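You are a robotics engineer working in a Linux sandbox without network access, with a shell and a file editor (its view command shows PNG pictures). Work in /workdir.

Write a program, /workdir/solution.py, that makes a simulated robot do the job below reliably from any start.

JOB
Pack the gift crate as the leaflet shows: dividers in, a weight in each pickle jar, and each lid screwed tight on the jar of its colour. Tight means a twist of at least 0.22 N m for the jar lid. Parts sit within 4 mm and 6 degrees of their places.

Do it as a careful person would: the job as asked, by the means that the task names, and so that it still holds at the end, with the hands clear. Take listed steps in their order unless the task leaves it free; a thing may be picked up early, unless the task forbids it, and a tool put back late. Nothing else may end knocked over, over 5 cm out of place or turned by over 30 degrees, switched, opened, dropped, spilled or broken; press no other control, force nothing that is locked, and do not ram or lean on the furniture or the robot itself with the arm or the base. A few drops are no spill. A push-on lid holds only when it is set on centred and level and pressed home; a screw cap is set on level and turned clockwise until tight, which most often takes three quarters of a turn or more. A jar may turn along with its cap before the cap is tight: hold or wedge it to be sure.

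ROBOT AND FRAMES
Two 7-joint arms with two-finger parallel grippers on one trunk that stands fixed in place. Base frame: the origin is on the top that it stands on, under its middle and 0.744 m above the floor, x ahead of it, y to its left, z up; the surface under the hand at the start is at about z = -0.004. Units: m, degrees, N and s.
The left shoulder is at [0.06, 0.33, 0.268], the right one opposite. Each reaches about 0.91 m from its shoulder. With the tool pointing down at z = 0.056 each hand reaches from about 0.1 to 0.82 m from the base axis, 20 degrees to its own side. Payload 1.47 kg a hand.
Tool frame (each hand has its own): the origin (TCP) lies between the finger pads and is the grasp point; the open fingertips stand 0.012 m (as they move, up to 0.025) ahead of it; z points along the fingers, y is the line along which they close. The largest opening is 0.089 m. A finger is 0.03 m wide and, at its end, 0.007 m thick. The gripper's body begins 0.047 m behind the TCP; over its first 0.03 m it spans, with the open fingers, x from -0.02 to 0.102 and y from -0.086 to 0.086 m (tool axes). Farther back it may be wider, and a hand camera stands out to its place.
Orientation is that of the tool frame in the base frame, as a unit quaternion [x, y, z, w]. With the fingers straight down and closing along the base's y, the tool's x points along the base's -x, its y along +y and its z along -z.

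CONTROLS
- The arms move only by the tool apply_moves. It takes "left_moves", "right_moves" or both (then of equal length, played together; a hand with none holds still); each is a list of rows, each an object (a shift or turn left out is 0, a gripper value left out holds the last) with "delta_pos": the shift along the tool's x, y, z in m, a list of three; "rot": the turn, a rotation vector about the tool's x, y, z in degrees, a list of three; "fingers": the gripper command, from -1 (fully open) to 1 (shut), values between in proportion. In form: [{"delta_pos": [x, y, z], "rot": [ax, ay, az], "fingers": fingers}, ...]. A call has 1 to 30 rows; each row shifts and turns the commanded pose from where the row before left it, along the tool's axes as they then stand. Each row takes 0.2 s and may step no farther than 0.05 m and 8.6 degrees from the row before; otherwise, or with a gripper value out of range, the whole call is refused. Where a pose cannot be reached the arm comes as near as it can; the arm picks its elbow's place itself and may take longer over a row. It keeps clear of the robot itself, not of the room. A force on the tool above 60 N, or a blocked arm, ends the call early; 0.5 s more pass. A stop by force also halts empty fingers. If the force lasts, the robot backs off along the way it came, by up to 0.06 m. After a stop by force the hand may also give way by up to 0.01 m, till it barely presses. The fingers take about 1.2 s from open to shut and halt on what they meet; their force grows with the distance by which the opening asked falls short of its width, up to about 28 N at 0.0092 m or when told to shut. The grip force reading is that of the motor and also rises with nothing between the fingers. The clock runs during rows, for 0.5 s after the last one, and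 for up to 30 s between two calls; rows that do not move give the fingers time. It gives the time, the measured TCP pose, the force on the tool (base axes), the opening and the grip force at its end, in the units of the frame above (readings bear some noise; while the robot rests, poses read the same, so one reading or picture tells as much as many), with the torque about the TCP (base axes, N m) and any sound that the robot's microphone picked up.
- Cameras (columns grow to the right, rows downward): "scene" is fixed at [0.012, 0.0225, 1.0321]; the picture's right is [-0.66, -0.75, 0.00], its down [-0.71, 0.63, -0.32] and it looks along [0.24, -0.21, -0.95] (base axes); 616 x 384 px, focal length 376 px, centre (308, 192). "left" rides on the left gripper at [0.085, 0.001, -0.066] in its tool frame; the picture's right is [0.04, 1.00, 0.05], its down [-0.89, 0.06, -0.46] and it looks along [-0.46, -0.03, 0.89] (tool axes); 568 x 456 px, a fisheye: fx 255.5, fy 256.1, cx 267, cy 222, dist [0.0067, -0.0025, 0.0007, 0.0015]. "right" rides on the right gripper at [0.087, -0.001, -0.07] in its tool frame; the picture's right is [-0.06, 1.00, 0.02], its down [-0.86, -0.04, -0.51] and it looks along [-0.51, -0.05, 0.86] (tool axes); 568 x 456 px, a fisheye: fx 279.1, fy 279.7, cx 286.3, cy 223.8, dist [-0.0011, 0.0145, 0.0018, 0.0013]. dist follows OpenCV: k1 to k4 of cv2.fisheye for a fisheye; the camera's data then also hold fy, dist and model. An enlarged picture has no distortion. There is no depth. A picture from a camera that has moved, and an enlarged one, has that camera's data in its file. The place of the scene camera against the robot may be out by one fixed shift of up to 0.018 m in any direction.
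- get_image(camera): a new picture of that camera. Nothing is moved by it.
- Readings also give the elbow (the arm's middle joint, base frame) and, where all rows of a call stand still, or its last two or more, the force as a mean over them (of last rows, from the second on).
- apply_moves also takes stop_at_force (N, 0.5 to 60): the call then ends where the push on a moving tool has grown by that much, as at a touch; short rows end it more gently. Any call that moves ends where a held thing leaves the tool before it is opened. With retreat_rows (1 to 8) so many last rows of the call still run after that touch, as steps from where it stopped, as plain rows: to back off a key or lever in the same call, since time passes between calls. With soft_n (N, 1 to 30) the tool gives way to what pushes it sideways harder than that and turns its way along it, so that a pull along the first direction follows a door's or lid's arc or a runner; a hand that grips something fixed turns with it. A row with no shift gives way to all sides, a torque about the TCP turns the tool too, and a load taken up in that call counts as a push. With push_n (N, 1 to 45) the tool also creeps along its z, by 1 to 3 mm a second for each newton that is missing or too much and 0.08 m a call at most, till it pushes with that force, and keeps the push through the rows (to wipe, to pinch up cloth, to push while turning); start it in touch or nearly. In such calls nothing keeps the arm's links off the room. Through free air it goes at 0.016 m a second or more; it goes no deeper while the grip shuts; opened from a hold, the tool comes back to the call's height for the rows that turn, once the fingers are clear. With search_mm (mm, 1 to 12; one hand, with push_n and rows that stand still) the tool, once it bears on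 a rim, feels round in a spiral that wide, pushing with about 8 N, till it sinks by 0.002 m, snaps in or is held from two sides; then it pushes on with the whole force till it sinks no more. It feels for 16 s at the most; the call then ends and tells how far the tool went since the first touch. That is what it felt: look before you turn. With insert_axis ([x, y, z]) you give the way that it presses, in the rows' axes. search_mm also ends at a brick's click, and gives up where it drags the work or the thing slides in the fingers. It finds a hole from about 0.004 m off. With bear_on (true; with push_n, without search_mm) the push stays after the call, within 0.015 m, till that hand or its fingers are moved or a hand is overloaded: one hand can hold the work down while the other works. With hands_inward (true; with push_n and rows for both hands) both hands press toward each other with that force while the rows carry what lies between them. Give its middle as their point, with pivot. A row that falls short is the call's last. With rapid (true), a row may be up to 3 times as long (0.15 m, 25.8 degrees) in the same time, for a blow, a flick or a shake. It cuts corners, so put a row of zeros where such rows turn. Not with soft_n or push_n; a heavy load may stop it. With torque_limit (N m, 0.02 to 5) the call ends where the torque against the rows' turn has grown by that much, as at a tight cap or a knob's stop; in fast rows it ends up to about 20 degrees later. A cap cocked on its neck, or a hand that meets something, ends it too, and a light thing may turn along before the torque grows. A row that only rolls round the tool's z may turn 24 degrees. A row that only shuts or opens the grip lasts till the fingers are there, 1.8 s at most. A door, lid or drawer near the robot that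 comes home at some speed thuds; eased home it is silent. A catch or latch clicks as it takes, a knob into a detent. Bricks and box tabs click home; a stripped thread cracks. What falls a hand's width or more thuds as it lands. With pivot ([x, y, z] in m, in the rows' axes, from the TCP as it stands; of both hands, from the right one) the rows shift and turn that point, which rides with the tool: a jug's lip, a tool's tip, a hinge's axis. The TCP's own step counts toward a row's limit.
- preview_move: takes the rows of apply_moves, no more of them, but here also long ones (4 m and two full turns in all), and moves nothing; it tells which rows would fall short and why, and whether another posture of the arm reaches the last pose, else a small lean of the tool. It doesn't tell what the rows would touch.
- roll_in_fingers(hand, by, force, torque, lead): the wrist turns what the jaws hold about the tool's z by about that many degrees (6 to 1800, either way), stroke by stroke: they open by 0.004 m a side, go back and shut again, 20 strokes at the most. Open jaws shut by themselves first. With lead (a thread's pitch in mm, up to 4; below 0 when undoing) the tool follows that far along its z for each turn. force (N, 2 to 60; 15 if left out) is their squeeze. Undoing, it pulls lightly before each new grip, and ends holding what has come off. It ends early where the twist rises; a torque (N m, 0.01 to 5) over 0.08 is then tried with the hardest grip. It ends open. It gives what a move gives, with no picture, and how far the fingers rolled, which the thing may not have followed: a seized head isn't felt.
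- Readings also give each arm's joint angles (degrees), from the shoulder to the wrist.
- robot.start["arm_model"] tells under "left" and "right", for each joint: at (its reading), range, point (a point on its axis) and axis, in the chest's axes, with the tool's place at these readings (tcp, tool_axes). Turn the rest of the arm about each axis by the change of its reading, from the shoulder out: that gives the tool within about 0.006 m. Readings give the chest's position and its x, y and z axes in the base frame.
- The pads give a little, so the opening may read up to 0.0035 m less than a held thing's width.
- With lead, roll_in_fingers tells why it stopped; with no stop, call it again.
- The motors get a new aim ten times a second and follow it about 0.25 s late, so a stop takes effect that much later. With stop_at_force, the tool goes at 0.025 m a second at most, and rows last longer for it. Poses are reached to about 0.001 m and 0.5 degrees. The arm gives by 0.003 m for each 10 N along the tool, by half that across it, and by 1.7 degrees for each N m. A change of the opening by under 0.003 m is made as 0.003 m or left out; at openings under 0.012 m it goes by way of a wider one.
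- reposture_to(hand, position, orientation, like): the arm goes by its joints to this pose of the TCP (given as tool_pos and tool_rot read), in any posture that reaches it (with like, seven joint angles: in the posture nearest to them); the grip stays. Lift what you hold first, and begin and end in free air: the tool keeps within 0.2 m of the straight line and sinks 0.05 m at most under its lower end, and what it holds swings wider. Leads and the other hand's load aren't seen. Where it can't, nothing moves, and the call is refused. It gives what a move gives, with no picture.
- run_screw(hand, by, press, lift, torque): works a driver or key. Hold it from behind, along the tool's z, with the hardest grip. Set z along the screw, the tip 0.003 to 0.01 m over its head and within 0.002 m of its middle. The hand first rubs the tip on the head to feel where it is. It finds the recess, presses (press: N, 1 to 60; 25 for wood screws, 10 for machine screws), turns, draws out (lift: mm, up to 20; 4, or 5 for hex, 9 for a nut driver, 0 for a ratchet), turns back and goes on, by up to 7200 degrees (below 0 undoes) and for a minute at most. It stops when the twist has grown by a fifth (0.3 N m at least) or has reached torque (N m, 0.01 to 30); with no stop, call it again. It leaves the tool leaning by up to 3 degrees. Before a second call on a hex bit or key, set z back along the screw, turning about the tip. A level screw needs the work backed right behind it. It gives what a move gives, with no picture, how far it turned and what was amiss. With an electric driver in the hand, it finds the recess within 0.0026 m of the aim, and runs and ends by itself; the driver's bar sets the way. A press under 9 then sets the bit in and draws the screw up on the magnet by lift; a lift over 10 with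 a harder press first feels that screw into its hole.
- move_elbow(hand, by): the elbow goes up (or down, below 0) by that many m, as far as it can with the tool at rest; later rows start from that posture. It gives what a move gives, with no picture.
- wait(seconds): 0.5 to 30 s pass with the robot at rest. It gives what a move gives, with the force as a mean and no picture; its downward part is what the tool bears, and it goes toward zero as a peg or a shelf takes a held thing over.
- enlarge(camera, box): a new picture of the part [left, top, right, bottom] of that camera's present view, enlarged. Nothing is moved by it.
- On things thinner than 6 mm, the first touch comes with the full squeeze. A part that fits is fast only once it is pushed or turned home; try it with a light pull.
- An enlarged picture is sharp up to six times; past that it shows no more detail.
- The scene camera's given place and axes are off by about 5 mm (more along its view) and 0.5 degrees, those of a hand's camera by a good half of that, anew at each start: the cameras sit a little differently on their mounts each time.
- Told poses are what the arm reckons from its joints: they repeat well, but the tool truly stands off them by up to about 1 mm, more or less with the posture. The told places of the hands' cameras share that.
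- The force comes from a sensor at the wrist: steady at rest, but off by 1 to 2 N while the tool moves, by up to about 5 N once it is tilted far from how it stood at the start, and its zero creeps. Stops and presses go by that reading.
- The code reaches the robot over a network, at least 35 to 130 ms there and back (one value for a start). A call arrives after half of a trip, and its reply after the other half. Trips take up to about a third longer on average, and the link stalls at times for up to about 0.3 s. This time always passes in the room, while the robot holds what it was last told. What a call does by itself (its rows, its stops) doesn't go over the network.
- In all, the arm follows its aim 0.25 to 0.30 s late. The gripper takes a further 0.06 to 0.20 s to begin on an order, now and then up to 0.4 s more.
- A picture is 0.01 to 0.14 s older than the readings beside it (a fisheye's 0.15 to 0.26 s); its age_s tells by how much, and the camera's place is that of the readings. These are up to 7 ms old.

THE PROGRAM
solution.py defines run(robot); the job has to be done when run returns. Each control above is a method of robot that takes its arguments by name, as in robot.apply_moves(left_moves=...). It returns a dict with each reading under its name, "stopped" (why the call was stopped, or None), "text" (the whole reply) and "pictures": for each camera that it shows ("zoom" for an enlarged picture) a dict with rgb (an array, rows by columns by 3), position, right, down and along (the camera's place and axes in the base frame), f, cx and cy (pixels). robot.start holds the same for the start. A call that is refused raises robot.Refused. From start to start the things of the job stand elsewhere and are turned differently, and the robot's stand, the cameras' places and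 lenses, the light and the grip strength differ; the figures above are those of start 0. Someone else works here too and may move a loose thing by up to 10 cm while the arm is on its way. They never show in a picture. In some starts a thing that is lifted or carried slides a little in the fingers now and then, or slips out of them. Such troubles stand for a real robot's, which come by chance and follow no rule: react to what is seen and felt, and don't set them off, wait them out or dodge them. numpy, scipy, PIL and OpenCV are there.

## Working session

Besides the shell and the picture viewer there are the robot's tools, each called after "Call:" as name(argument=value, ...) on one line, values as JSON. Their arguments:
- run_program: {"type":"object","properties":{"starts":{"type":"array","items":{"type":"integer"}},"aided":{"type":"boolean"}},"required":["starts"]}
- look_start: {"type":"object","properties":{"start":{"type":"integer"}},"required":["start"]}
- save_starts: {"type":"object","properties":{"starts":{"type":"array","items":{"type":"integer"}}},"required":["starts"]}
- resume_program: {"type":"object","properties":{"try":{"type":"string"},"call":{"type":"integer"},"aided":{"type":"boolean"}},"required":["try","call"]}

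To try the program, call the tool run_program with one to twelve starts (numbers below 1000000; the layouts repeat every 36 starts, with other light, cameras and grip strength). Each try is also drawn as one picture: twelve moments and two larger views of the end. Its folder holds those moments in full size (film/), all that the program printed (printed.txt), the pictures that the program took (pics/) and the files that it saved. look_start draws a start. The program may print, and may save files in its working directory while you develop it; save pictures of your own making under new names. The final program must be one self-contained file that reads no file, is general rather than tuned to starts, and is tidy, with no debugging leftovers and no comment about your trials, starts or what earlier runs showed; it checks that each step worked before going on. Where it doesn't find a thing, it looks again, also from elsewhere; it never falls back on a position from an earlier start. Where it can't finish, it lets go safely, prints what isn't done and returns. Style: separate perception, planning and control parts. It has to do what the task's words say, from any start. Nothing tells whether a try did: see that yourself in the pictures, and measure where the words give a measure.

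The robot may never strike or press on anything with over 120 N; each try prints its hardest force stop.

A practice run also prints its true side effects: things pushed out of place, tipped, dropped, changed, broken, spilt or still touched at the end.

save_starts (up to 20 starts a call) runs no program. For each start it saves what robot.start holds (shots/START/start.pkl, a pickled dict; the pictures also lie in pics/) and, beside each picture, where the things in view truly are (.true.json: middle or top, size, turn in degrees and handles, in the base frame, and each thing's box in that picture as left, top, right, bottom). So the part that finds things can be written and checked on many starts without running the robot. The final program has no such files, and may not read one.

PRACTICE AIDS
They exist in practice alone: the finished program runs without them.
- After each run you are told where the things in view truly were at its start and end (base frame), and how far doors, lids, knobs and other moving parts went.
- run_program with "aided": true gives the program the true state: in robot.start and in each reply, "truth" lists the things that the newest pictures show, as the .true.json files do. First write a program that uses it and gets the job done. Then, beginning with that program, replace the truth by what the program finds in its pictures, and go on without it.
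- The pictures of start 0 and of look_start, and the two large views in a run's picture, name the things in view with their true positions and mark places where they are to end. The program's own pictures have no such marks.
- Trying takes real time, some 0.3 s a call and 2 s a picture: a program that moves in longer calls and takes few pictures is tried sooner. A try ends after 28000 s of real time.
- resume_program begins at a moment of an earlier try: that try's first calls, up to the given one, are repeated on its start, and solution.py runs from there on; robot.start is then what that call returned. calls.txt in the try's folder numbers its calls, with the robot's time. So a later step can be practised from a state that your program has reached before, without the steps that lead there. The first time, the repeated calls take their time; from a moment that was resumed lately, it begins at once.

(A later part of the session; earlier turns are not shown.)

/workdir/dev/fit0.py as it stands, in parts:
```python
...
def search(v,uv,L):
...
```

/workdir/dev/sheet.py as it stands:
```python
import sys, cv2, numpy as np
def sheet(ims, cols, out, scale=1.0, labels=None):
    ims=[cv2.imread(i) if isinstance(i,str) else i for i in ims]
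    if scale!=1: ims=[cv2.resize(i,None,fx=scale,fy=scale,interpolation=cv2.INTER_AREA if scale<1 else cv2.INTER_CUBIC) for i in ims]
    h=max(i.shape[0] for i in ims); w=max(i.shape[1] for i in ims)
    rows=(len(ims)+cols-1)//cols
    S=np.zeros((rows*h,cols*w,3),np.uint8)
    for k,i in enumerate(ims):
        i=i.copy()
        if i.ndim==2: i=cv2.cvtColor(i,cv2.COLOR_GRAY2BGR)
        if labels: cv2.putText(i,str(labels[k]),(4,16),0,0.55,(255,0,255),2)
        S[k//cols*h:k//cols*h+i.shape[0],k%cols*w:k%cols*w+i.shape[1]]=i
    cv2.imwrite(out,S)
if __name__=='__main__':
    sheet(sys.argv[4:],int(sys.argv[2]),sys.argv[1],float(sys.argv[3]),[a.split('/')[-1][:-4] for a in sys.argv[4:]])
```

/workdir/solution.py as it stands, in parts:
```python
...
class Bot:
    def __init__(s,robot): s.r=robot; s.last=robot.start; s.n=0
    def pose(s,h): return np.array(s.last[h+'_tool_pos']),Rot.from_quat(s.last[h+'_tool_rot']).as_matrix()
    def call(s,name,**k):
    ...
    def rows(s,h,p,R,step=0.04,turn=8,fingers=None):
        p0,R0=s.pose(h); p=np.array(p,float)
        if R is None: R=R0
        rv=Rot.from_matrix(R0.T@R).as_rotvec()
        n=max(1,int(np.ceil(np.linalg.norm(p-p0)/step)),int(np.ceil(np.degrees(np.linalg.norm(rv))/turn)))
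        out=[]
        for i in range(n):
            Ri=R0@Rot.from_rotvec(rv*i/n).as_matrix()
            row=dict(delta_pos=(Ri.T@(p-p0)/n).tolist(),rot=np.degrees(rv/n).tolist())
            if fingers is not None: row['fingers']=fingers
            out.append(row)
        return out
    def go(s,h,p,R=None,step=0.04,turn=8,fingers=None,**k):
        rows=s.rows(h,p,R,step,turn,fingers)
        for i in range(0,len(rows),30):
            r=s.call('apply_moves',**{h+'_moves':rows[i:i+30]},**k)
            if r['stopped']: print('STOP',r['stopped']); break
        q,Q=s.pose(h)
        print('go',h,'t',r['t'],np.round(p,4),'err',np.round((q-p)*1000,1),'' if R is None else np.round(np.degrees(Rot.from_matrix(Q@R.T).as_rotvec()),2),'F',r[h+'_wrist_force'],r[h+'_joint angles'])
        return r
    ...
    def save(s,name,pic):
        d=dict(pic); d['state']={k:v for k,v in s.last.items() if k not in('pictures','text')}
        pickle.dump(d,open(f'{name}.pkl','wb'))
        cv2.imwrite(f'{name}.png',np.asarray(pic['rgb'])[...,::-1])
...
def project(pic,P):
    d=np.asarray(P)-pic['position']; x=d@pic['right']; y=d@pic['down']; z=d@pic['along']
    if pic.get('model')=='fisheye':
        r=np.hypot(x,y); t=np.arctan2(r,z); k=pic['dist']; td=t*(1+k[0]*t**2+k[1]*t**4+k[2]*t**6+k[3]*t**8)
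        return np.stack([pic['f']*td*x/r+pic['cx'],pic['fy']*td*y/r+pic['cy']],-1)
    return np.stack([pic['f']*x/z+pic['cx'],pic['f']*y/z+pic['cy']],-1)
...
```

View /workdir/view/a.png

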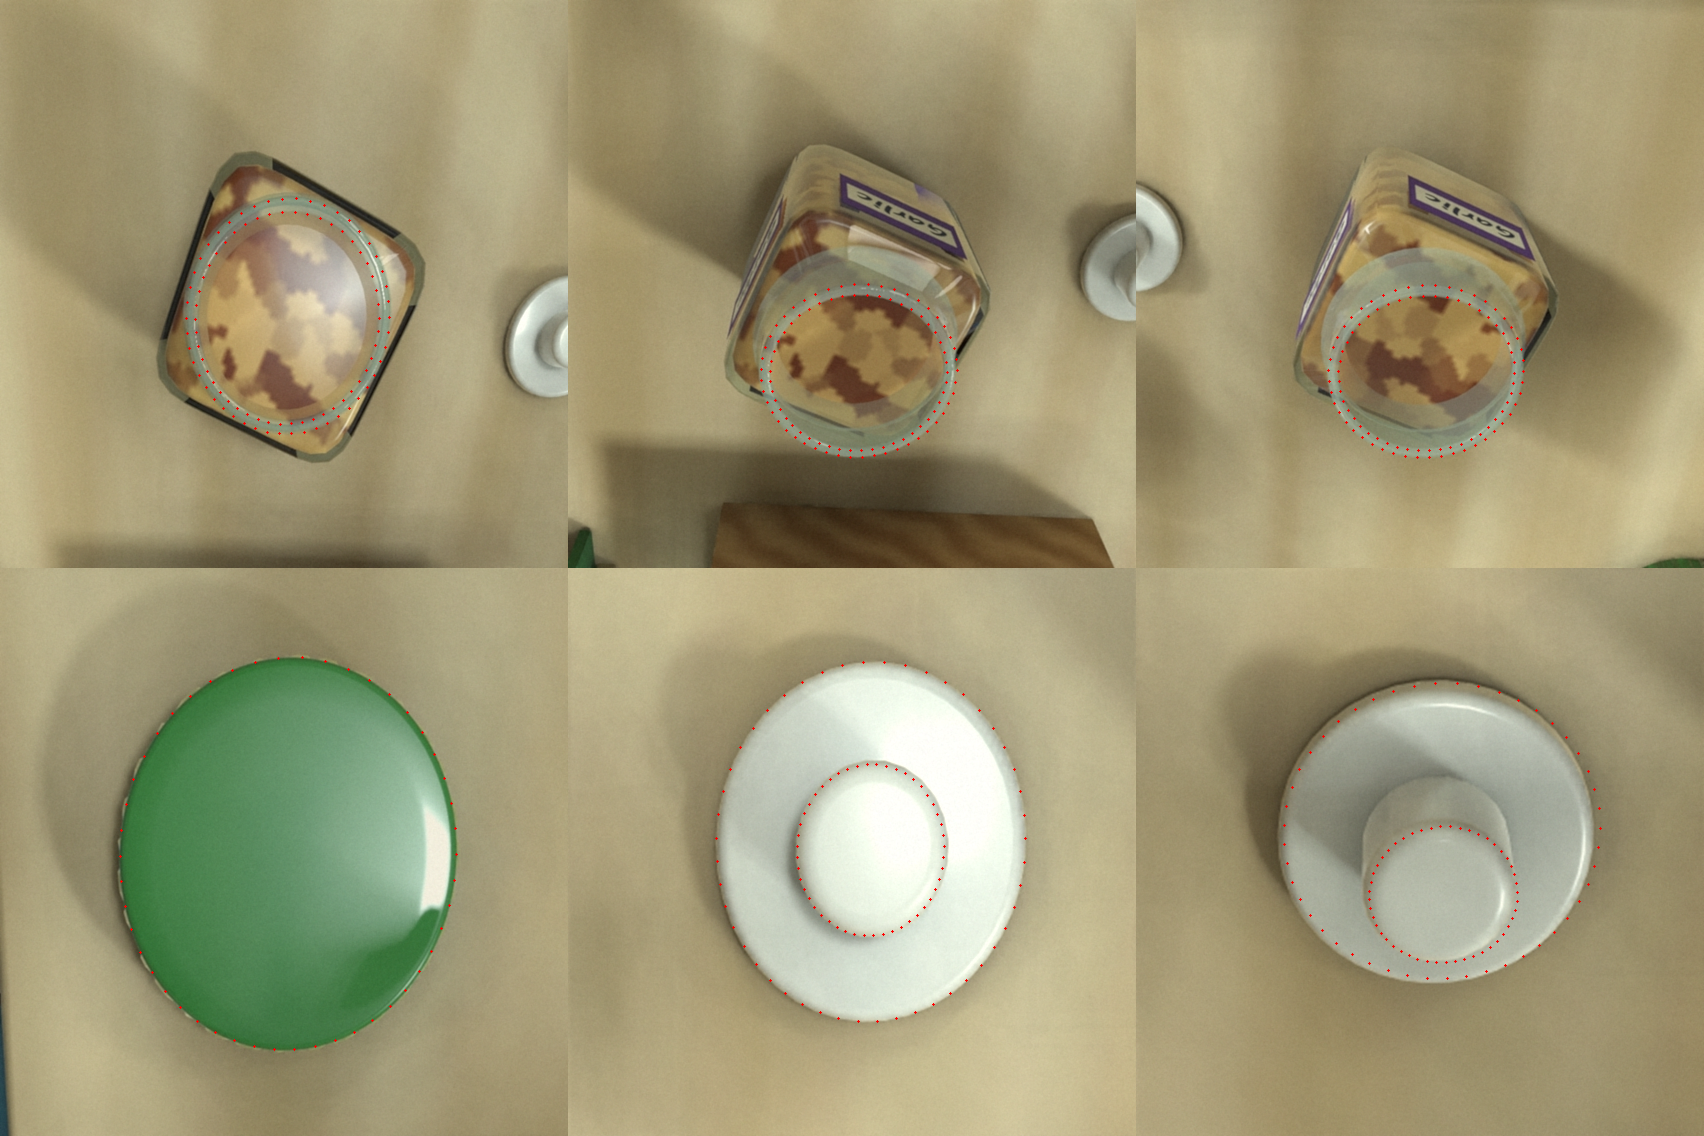

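```bash
cd /workdir
mkdir -p dev/src; cat > dev/src/a_head.py <<'E'
"""Packs the pickle gift crate as its leaflet shows.

Lengths are in millimetres and angles in degrees; only class Arm and class View deal in metres.
The file runs from shared geometry through perception, planning and control to the job's steps.
"""
import itertools
from dataclasses import dataclass

import cv2
import numpy as np
from scipy.ndimage import gaussian_filter1d, maximum_filter
from scipy.optimize import least_squares, linear_sum_assignment
from scipy.spatial.transform import Rotation


class Trouble(Exception):
    """A step did not work out."""


# ======================================================================== geometry

UP = np.array([0.0, 0.0, 1.0])


def turn(rotvec):
    return Rotation.from_rotvec(rotvec, degrees=True).as_matrix()


def turn_of(matrix):
    return Rotation.from_matrix(matrix).as_rotvec(degrees=True)


def wrap(angle, period=360.0):
    return (angle + period / 2) % period - period / 2


def unit(vector):
    return vector / np.maximum(np.linalg.norm(vector, axis=-1, keepdims=True), 1e-9)


def bearing(vector):
    return np.degrees(np.arctan2(vector[1], vector[0]))


def toward(angle):
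    return np.array([np.cos(np.radians(angle)), np.sin(np.radians(angle)), 0.0])


def flat_distance(a, b):
    return np.hypot(a[0] - b[0], a[1] - b[1])


class Pose:
    """A place p and axes R. Calling it maps points from its own frame to the outer one."""

    def __init__(self, p=(0, 0, 0), R=None):
        self.p = np.array(p, float)
        self.R = np.eye(3) if R is None else R

    @staticmethod
    def of(x, y, z, yaw=0.0, tilt_x=0.0, tilt_y=0.0):
        """Turned about the vertical, then tilted about a level axis."""
        return Pose((x, y, z), turn([tilt_x, tilt_y, 0]) @ turn([0, 0, yaw]))

    def numbers(self):
        """The arguments of Pose.of that give this pose."""
        tilt = unit(np.cross(UP, self.R[:, 2])) * self.tilt
        return np.r_[self.p, bearing(turn(-tilt) @ self.R[:, 0]), tilt[:2]]

    @property
    def tilt(self):
        return np.degrees(np.arccos(np.clip(self.R[2, 2], -1, 1)))

    @property
    def yaw(self):
        return self.numbers()[3]

    def __call__(self, points):
        return np.asarray(points, float) @ self.R.T + self.p

    def __mul__(self, other):
        return Pose(self(other.p), self.R @ other.R)

    def inverse(self):
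        return Pose(-self.p @ self.R, self.R.T)

    def shifted(self, by):
        return Pose(self.p + by, self.R)

    def at_height(self, z):
        return Pose((self.p[0], self.p[1], z), self.R)


# A hand's pose has its origin at the TCP, x toward the camera and z up the wrist.
HAND_TO_TOOL = np.diag([1.0, -1.0, -1.0])
WIDEST_OPENING = 89.0


def fingertip_lead(opening):
    """How far the fingertips stand beyond the TCP; they swing on links 55 mm long."""
    return np.sqrt(55.0 ** 2 - (opening / 2 - 9.0) ** 2) - 30.0


E
cat > dev/src/b_view.py <<'E'
# ======================================================================== perception: pictures

class View:
    """A picture with its camera's pose; mount corrects the told pose, hand is the hand's pose."""

    def __init__(self, picture, mount, hand):
        axes = np.array([picture["right"], picture["down"], picture["along"]]).T
        told = Pose(np.array(picture["position"]) * 1000, Rotation.from_matrix(axes).as_matrix())
        self.camera = told * mount
        self.hand = hand
        self.rgb = np.asarray(picture["rgb"], np.float32)
        self.tones = cv2.GaussianBlur(np.log(self.rgb + 25), (0, 0), 0.8)
        self.size = np.array(self.rgb.shape[1::-1])
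        self.focal = np.array([picture["f"], picture.get("fy", picture["f"])])
        self.centre = np.array([picture["cx"], picture["cy"]]) - 0.5
        self.fisheye = picture["dist"] if picture.get("model") == "fisheye" else None

    def project(self, points):
        rays = (np.asarray(points, float) - self.camera.p) @ self.camera.R
        if self.fisheye is None:
            stretch = 1 / np.maximum(rays[..., 2], 1.0)
        else:
            aside = np.maximum(np.hypot(rays[..., 0], rays[..., 1]), 1e-9)
            angle = np.arctan2(aside, rays[..., 2])
            stretch = angle * np.polyval([*self.fisheye[::-1], 1], angle ** 2) / aside
        return rays[..., :2] * stretch[..., None] * self.focal + self.centre

    def contains(self, pixels, margin=3):
        return ((pixels > margin) & (pixels < self.size - 1 - margin)).all(-1)

    def shows(self, points):
        """Whether points lie in the picture and on the free side of the fingers."""
        rays = unit(points - self.camera.p)
        in_hand = rays @ self.hand.R
        return (self.contains(self.project(points)) & (rays @ self.camera.R[:, 2] > 0.55)
                & (in_hand[..., 0] > 0.74 * in_hand[..., 2]))

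    def colours_at(self, points):
        return sample(self.rgb, self.project(points))


def sample(image, pixels):
    grid = np.clip(pixels, -1e4, 1e4).astype(np.float32).reshape(-1, pixels.shape[-2], 2)
    values = cv2.remap(image, grid, None, cv2.INTER_LINEAR, borderMode=cv2.BORDER_REPLICATE)
    return values.reshape(*pixels.shape[:-1], *image.shape[2:])


def line(start, end, count, inset=0.1):
    """Part of an outline: pairs of a point on an edge and one a little farther along it."""
    start, end = np.array(start, float), np.array(end, float)
    points = start + (end - start) * np.linspace(inset, 1 - inset, count)[:, None]
    return np.stack([points, points + 0.1 * unit(end - start)], 1)


def circle(radius, z=0.0, count=48):
    angles = np.arange(count)[:, None] * 2 * np.pi / count + [0, 0.005]
    return np.stack([radius * np.cos(angles), radius * np.sin(angles), z + 0 * angles], -1)


def rectangle(half_x, half_y, z=0.0, count=16, inset=0.05):
    corners = [(half_x, half_y, z), (-half_x, half_y, z), (-half_x, -half_y, z), (half_x, -half_y, z)]
    return np.concatenate([line(corners[i - 1], corners[i], count, inset) for i in range(4)])


E
cat > dev/src/e_control.py <<'E'
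# ======================================================================== control

class Arm:
    """One arm with its gripper and camera."""

    def __init__(self, robot, side):
        self.robot, self.side = robot, side
        self.reply = robot.start
        joint = np.array(robot.start["arm_model"][side]["point"][0])
        self.shoulder = (np.array(robot.start["chest position"]) + joint) * 1000
        self.sign = 1 if side == "left" else -1
        self.aim = self.pose
        self.mount = Pose()
        self.eye = self.pose.inverse()(np.array(robot.start["pictures"][side]["position"]) * 1000)

    def reading(self, name):
        return np.array(self.reply[f"{self.side}_{name}"], float)

    @property
    def pose(self):
        axes = Rotation.from_quat(self.reading("tool_rot")).as_matrix()
        return Pose(self.reading("tool_pos") * 1000, axes @ HAND_TO_TOOL)

    @property
    def opening(self):
        return float(self.reading("opening")) * 1000

    def play(self, rows, **options):
        """Runs rows and tells why they stopped early, or None."""
        for first in range(0, len(rows), 30):
            self.reply = self.robot.apply_moves(**{f"{self.side}_moves": rows[first:first + 30]}, **options)
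            if self.reply["stopped"]:
                break
        return self.reply["stopped"]

    def rows_through(self, poses):
        rows = []
        for before, after in zip([self.aim] + poses, poses):
            step = before.inverse() * after
            rows.append({"delta_pos": (HAND_TO_TOOL @ step.p / 1000).tolist(),
                         "rot": (HAND_TO_TOOL @ turn_of(step.R)).tolist()})
        return rows

    def move(self, goal, stride=35.0, **options):
        """Goes to a pose and tells why it stopped early, or None."""
        stopped = self.play(self.rows_through(path(self.shoulder, self.aim, goal, stride)), **options)
        self.aim = goal
        miss = goal.inverse() * self.pose
        if stopped or np.linalg.norm(miss.p) > 3 or np.linalg.norm(turn_of(miss.R)) > 2:
            self.aim = self.pose
            return stopped or "fell short"
        self.aim = goal * Pose(miss.p / 5, turn(turn_of(miss.R) / 5))
        return None

    def go(self, goal, stride=35.0):
        stopped = self.move(goal, stride)
        if stopped:
            raise Trouble(f"the {self.side} arm did not get to {np.round(goal.p)}: {stopped}")

    def straighten(self):
        """Brings a drifted elbow back into the arm's upright plane; for use in free air."""
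        joints = self.reading("joint angles")
        if abs(joints[2]) < 40:
            return
        out = bearing(self.pose.p - self.shoulder)
        joints[[0, 2, 4, 6]] = -self.sign * out, 0, 0, self.sign * wrap(self.pose.yaw - out)
        try:
            self.reply = self.robot.reposture_to(hand=self.side, position=self.reading("tool_pos").tolist(),
                                                 orientation=self.reading("tool_rot").tolist(), like=joints.tolist())
        except self.robot.Refused:
            return
        self.aim = self.pose

    def set_opening(self, opening):
        command = float(np.clip(1 - 2 * opening / WIDEST_OPENING, -1, 1))
        self.play([{"fingers": command}] * 3)

    def rest(self):
        self.reply = self.robot.wait(seconds=0.5)

    def look(self):
        self.rest()
        return View(self.robot.get_image(camera=self.side)["pictures"][self.side], self.mount, self.pose)

    def look_closely(self, centre, radius):
        """An enlarged picture of a ball about a point."""
        self.rest()
        wide = View(self.robot.start["pictures"][self.side], Pose(), self.pose)
        wide.camera = self.pose * self.lens
        ring = Pose(centre, self.pose.R)(circle(radius)[:, 0])
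        pixels = wide.project(np.r_[ring + UP * radius / 4, ring - UP * radius / 4])
        low = np.clip(pixels.min(0), 0, wide.size - 60)
        high = np.clip(pixels.max(0), low + 60, wide.size)
        reply = self.robot.enlarge(camera=self.side, box=[int(v) for v in (*low, *high)])
        return View(reply["pictures"]["zoom"], self.mount, self.pose)


E
python3 - <<'E'
s=open('/workdir/dev/src/e_control.py').read()
s=s.replace('''        self.eye = self.pose.inverse()(np.array(robot.start["pictures"][side]["position"]) * 1000)
''','''        self.lens = self.pose.inverse() * View(robot.start["pictures"][side], Pose(), self.pose).camera
''')
open('/workdir/dev/src/e_control.py','w').write(s)
E
cat > dev/src/d_plan.py <<'E'
# ======================================================================== planning

WRIST_HEIGHT, WRIST_OFFSET = 247.0, 76.0   # the wrist's centre: above the TCP and beside the hand's axis
WRIST_RANGE = (152.0, 630.0)               # its distance from the shoulder, folded and stretched
ROLL_RANGE = 140.0                         # the hand's roll either way, well inside the joint's limit


def roll_of(shoulder, hand):
    """The hand's turn from the attitude in which its camera points away from the shoulder."""
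    return wrap(hand.yaw - bearing(hand.p - shoulder))


def in_reach(shoulder, hand):
    outward = hand((0, 0, WRIST_HEIGHT)) - shoulder
    axis = hand.R[:, 2]
    span = np.linalg.norm(outward - WRIST_OFFSET * unit(outward - axis * (outward @ axis)))
    return WRIST_RANGE[0] < span < WRIST_RANGE[1] and abs(roll_of(shoulder, hand)) <= ROLL_RANGE


def path(shoulder, start, goal, stride):
    """Poses from start to goal, swinging round the shoulder and never rolling through the wrist's limit."""
    def polar(hand):
        _, _, z, _, tilt_x, tilt_y = hand.numbers()
        return np.array([flat_distance(hand.p, shoulder), bearing(hand.p - shoulder), z,
                         roll_of(shoulder, hand), tilt_x, tilt_y])

    first, change = polar(start), polar(goal) - polar(start)
    length = np.linalg.norm([change[0], np.radians(change[1]) * (first[0] + max(change[0], 0)), change[2]])
    angle = np.linalg.norm([change[1] + change[3], change[4], change[5]])
    count = int(max(length / stride, angle / 7.5)) + 1
    steps = np.r_[0.3, 0.7, np.ones(count - 2), 0.7, 0.3] if count > 2 else np.ones(count)
    poses = []
    for share in np.cumsum(steps) / count:
        radius, out, z, roll, tilt_x, tilt_y = first + share * change
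        x, y, _ = shoulder + radius * toward(out)
        poses.append(Pose.of(x, y, z, out + roll, tilt_x, tilt_y))
    return poses


E
cat > dev/e5.py <<'E'
def run(robot):
    import pickle
    A={s:Arm(robot,s) for s in('left','right')}
    T=robot.start['truth']
    g=lambda n:[t for t in T if n in t['name']]
    ct=g('gift crate')[0]
    crate=Pose.of(ct['centre'][0]*1e3,ct['centre'][1]*1e3,ct['foot_top_z'][1]*1e3,ct['yaw']+90)
    D=[]
    class R:
        Refused=robot.Refused; start=robot.start
        def __getattr__(s,n):
            def f(**k):
                r=getattr(robot,n)(**k)
                if n in('get_image','enlarge'): s.pic=dict(list(r['pictures'].values())[0])
                return r
            return f
    rr=R()
    for a in A.values(): a.robot=rr
    def keep(tag,a,t=None):
        p=rr.pic; p['rgb']=cv2.imencode('.png',np.asarray(p['rgb']))[1]
        D.append((tag,a.side,a.pose.numbers(),p,t))
    def go(a,P):
        s=a.move(P)
        if s: print('MISS',a.side,s,np.round(P.numbers()),np.round(a.pose.numbers()),a.reading('joint angles'))
    def park(a):
        go(a,a.pose.at_height(max(a.pose.p[2],250)))
        go(a,Pose.of(*(a.shoulder+toward(a.sign*50)*380)[:2],280,a.sign*50)); a.straighten()
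    def eye(a,e,want):
        best=None
        for back in range(0,200,20):
            for yaw in sorted(range(0,360,15),key=lambda y:abs(wrap(y-want))):
                H=Pose.of(0,0,0,yaw); H.p=e-H.R@a.lens.p
                H.p=H.p+toward(bearing(e-a.shoulder))*back*(1 if flat_distance(e,a.shoulder)<400 else -1)
                if in_reach(a.shoulder,H) and flat_distance(H.p,a.shoulder)>215: return H
    for a in A.values(): park(a)
    use=[a for a in A.values() if flat_distance(a.shoulder,crate.p)<640]
    near=lambda p:min(use,key=lambda a:flat_distance(a.shoulder,p))
    for a in use:
        out=bearing(crate.p-a.shoulder)
        for roll,lean,H in [(-125,0,200),(-125,25,200),(-60,0,280),(0,0,190),(60,0,280),(125,0,200),(125,25,200)]:
            P=Pose.of(0,0,0,out+roll)*Pose.of(0,0,0,0,0,-lean)
            P=Pose.of(0,0,0,out+roll)*Pose.of(0,0,0,0,0,-lean)
            P.p=crate.p+UP*H+toward(out+roll)*(50 if lean==0 else -10)-P.R@a.lens.p
            go(a,P); a.look_closely(crate.p,100); keep('cal',a)
        a.straighten()
        if a is use[-1]:
            go(a,eye(a,crate((0,0,290)),crate.yaw+180)); a.look(); keep('leafw',a)
            a.look_closely(crate((280,40,80)),200); keep('leaf',a)
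        for y in (0,130,260,390,-130,-260,-390):
            e=crate((90,y,290))
            if near(e) is a:
                go(a,eye(a,e,crate.yaw)); a.look(); keep('survey',a)
        for t in T:
            n=t['name'].split()[-1]
            if n not in('jar','weight','lid','divider'): continue
            c=np.array(t['centre'])*1e3; c[2]+=t['size'][2]*500
            if near(c) is not a: continue
            rad={'jar':55,'weight':35,'lid':45,'divider':85}[n]
            go(a,eye(a,c+UP*(160 if n=='jar' else 195),a.pose.yaw)); a.look_closely(c-UP*(15 if n=='jar' else 5),rad); keep('top',a,t)
            out=bearing(c-a.shoulder)
            yaw=out if n!='divider' else out+wrap(t['yaw']-out,180)
            P=Pose.of(c[0],c[1],150 if n=='jar' else 135,yaw)
            P.p+=toward(out)*max(0,220-flat_distance(c,a.shoulder))
            go(a,P); a.look_closely(c-UP*(25 if n=='jar' else 5),rad); keep('pre',a,t)
        print(a.side,a.reading('joint angles'))
        park(a)
    pickle.dump((T,D),open('data.pkl','wb'))
E
cat dev/src/*.py dev/e5.py > solution.py
```

```text
(no output)
```

Call:
run_program(starts=[1,21], aided=true)

```text
start 1: the program ran to its end; ended at 214 s after 164 calls; force stops 0; side effects: none; picture: runs/008_start1/film.png
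truly, at the start (base frame, m): long divider middle [0.469, -0.067, 0.032], turned 79.0 degrees; short divider middle [0.444, -0.057, 0.032], turned 79.0 degrees; lime pickle jar middle [0.222, -0.188, 0.051], turned -128.0 degrees; pickle weight middle [0.273, 0.142, 0.019], turned -72.0 degrees; chilli pickle jar middle [0.384, -0.204, 0.051], turned -37.0 degrees; pickle weight middle [0.281, -0.203, 0.019], turned -174.0 degrees; garlic pickle jar middle [0.475, 0.107, 0.051], turned -55.0 degrees; pickle weight middle [0.578, 0.217, 0.007], turned -85.0 degrees; mango pickle jar middle [0.354, 0.142, 0.051], turned -26.0 degrees; pickle weight middle [0.193, -0.387, 0.013], turned -29.0 degrees; jar lid middle [0.329, -0.36, 0.016], turned 142.0 degrees; jar lid middle [0.395, -0.384, 0.016], turned -93.0 degrees; jar lid middle [0.54, 0.286, 0.016], turned 154.0 degrees; jar lid middle [0.414, 0.306, 0.016], turned -141.0 degrees; pickle crate leaflet middle [0.622, -0.083, 0.13], turned -100.0 degrees; gift crate middle [0.339, -0.036, 0.031], turned -101.0 degrees
truly, at the end (base frame, m): long divider middle [0.469, -0.067, 0.032], turned 79.0 degrees; short divider middle [0.444, -0.057, 0.032], turned 79.0 degrees; lime pickle jar middle [0.222, -0.188, 0.051], turned -128.0 degrees; pickle weight middle [0.273, 0.142, 0.019], turned -72.0 degrees; chilli pickle jar middle [0.384, -0.204, 0.051], turned -37.0 degrees; pickle weight middle [0.281, -0.203, 0.019], turned -174.0 degrees; garlic pickle jar middle [0.475, 0.107, 0.051], turned -55.0 degrees; pickle weight middle [0.578, 0.217, 0.007], turned -85.0 degrees; mango pickle jar middle [0.354, 0.142, 0.051], turned -26.0 degrees; pickle weight middle [0.193, -0.387, 0.013], turned -29.0 degrees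; jar lid middle [0.329, -0.36, 0.016], turned 142.0 degrees; jar lid middle [0.395, -0.384, 0.016], turned -93.0 degrees; jar lid middle [0.54, 0.286, 0.016], turned 154.0 degrees; jar lid middle [0.414, 0.306, 0.016], turned -141.0 degrees; striped towel middle [0.197, -0.553, 0.019], its own corners [[0.203, -0.496, -0.001], [0.082, -0.612, 0.0], [0.287, -0.651, 0.0], [0.175, -0.482, 0.046]], 24% lying open; checked napkin middle [0.417, 0.557, 0.011], its own corners [[0.47, 0.602, -0.002], [0.487, 0.497, 0.024], [0.379, 0.406, -0.002], [0.331, 0.67, -0.002]], 39% lying open
left [ 28.4 -15.5 -24.6 148.2  -8.8  46.3   6.9]
right [ -3.5 -17.2  -5.7 151.1  -2.2  46.2   1.4]

start 21: the program ran to its end; ended at 201 s after 141 calls; force stops 0; side effects: none; picture: runs/008_start21/film.png
truly, at the start (base frame, m): long divider middle [0.534, -0.353, 0.033], turned 111.0 degrees; short divider middle [0.515, -0.37, 0.033], turned 104.0 degrees; lime pickle jar middle [0.334, -0.608, 0.051], turned 157.0 degrees; pickle weight middle [0.281, -0.266, 0.02], turned 86.0 degrees; chilli pickle jar middle [0.322, -0.191, 0.051], turned -87.0 degrees; pickle weight middle [0.416, -0.524, 0.02], turned 107.0 degrees; garlic pickle jar middle [0.513, -0.561, 0.051], turned 30.0 degrees; pickle weight middle [0.325, -0.108, 0.02], turned -106.0 degrees; mango pickle jar middle [0.464, -0.181, 0.051], turned 152.0 degrees; pickle weight middle [0.469, -0.751, 0.02], turned 123.0 degrees; jar lid middle [0.652, -0.624, 0.014], turned -7.0 degrees; jar lid middle [0.371, -0.017, 0.017], turned -170.0 degrees; jar lid middle [0.467, -0.055, 0.017], turned 130.0 degrees; jar lid middle [0.575, -0.666, 0.017], turned -27.0 degrees; gift crate middle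 [0.407, -0.397, 0.032], turned -76.0 degrees; pickle crate board middle [0.416, -0.395, 0.011], turned -76.0 degrees
truly, at the end (base frame, m): long divider middle [0.534, -0.353, 0.033], turned 111.0 degrees; short divider middle [0.515, -0.37, 0.033], turned 104.0 degrees; lime pickle jar middle [0.334, -0.608, 0.051], turned 157.0 degrees; pickle weight middle [0.281, -0.266, 0.02], turned 86.0 degrees; chilli pickle jar middle [0.322, -0.191, 0.051], turned -87.0 degrees; pickle weight middle [0.416, -0.524, 0.02], turned 107.0 degrees; garlic pickle jar middle [0.513, -0.561, 0.051], turned 30.0 degrees; pickle weight middle [0.325, -0.108, 0.02], turned -106.0 degrees; mango pickle jar middle [0.464, -0.181, 0.051], turned 152.0 degrees; pickle weight middle [0.469, -0.751, 0.02], turned 123.0 degrees; jar lid middle [0.652, -0.624, 0.014], turned -7.0 degrees; jar lid middle [0.371, -0.017, 0.017], turned -170.0 degrees; jar lid middle [0.467, -0.055, 0.017], turned 130.0 degrees; jar lid middle [0.575, -0.666, 0.017], turned -27.0 degrees; gift crate middle [0.407, -0.397, 0.032], turned -76.0 degrees; pickle crate board middle [0.416, -0.395, 0.011], turned -76.0 degrees
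right [  8.8  51.5 -62.5  83.9  46.5  73.1 -25.5]
```

```bash
df -h /workdir | tail -1; du -sh /workdir/runs/*
```

```text
/dev/vda        252G  1.9G   80G   3% /
1.1M	/workdir/runs/003_start21
37M	/workdir/runs/004_start0
62M	/workdir/runs/005_start0
87M	/workdir/runs/006_start0
84M	/workdir/runs/007_start0
51M	/workdir/runs/008_start1
39M	/workdir/runs/008_start21
```

```bash
cd /workdir/dev; cat > lib.py <<'E'
import glob,pickle,re,sys
exec(''.join(open(f).read() for f in sorted(glob.glob('/workdir/dev/src/*.py'))))
from sheet import sheet
np.set_printoptions(suppress=True,linewidth=200,precision=2)
def datasets():
    d={}
    for f in sorted(glob.glob('/workdir/runs/*/data.pkl')): d[int(re.search(r'start(\d+)',f).group(1))]=f
    return dict(sorted(d.items()))
def load(i):
    T,D=pickle.load(open(datasets()[i],'rb')); out=[]
    for tag,side,hand,p,t in D:
        p['rgb']=cv2.imdecode(p['rgb'],1)
        v=View(p,Pose(),Pose.of(*hand)); v.tag,v.side,v.t=tag,side,t; out.append(v)
    return T,out
def bgr(v,*outs):
    im=v.rgb[...,::-1].astype(np.uint8).copy()
    for o,c in zip(outs,[(0,0,255),(255,0,0),(0,255,0)]):
        for u in v.project(o[:,0]): cv2.circle(im,tuple(np.round(u).astype(int)),1,c,-1)
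    return im
E
python3 - <<'E'
from lib import *
T,V=load(1)
S=[v for v in V if v.tag in('leaf','leafw','survey')]+[v for v in V if v.tag=='cal'][7:]+[v for v in V if v.t and (v.t['tilt']>0 or 'div' in v.t['name'] or 'lime' in v.t['name'])]
sheet([bgr(v) for v in S],6,'../view/a.png',0.55)
E
```

```text
(no output)
```

View /workdir/view/a.png

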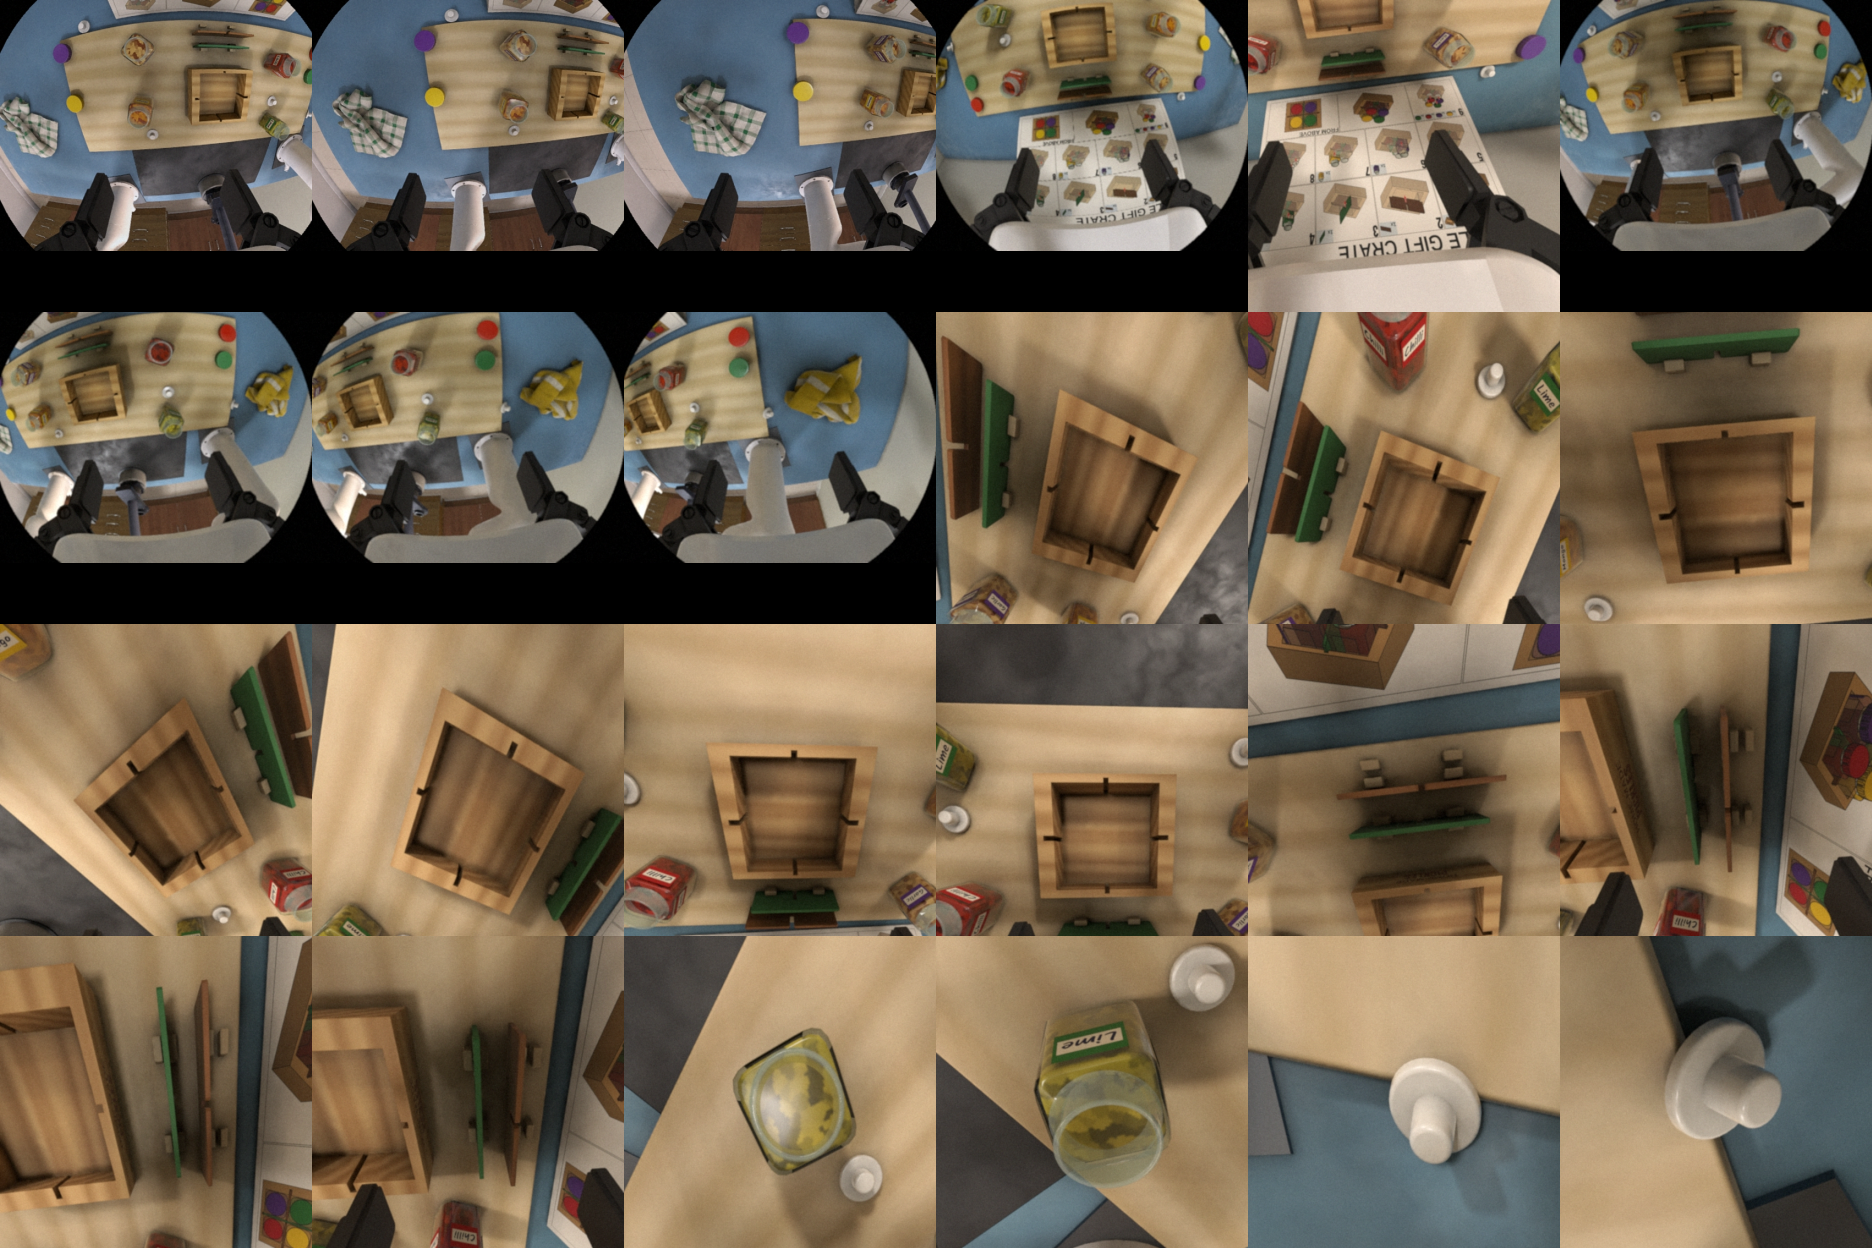

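```bash
cd /workdir; python3 - <<'E'
s=open('dev/e5.py').read()
s=s.replace("go(a,eye(a,crate((0,0,290)),crate.yaw+180)); a.look(); keep('leafw',a)","""sg=1 if wrap(out-crate.yaw)>0 else -1
            P=crate*Pose.of(0,0,0,90*sg,0,-30); P.p=crate((70,30*sg,340))-P.R@a.lens.p
            go(a,P); a.look(); keep('leafw',a); print('leaf',a.reading('joint angles'))""")
s=s.replace("a.look_closely(crate((280,40,80)),200)","a.look_closely(crate((270,0,60)),210)")
s=s.replace("print(a.side,a.reading('joint angles'))","")
s=s.replace("crate((90,y,290))","crate((100,y,300))")
open('dev/e5.py','w').write(s)
E
cat dev/src/*.py dev/e5.py > solution.py
```

```text
(no output)
```

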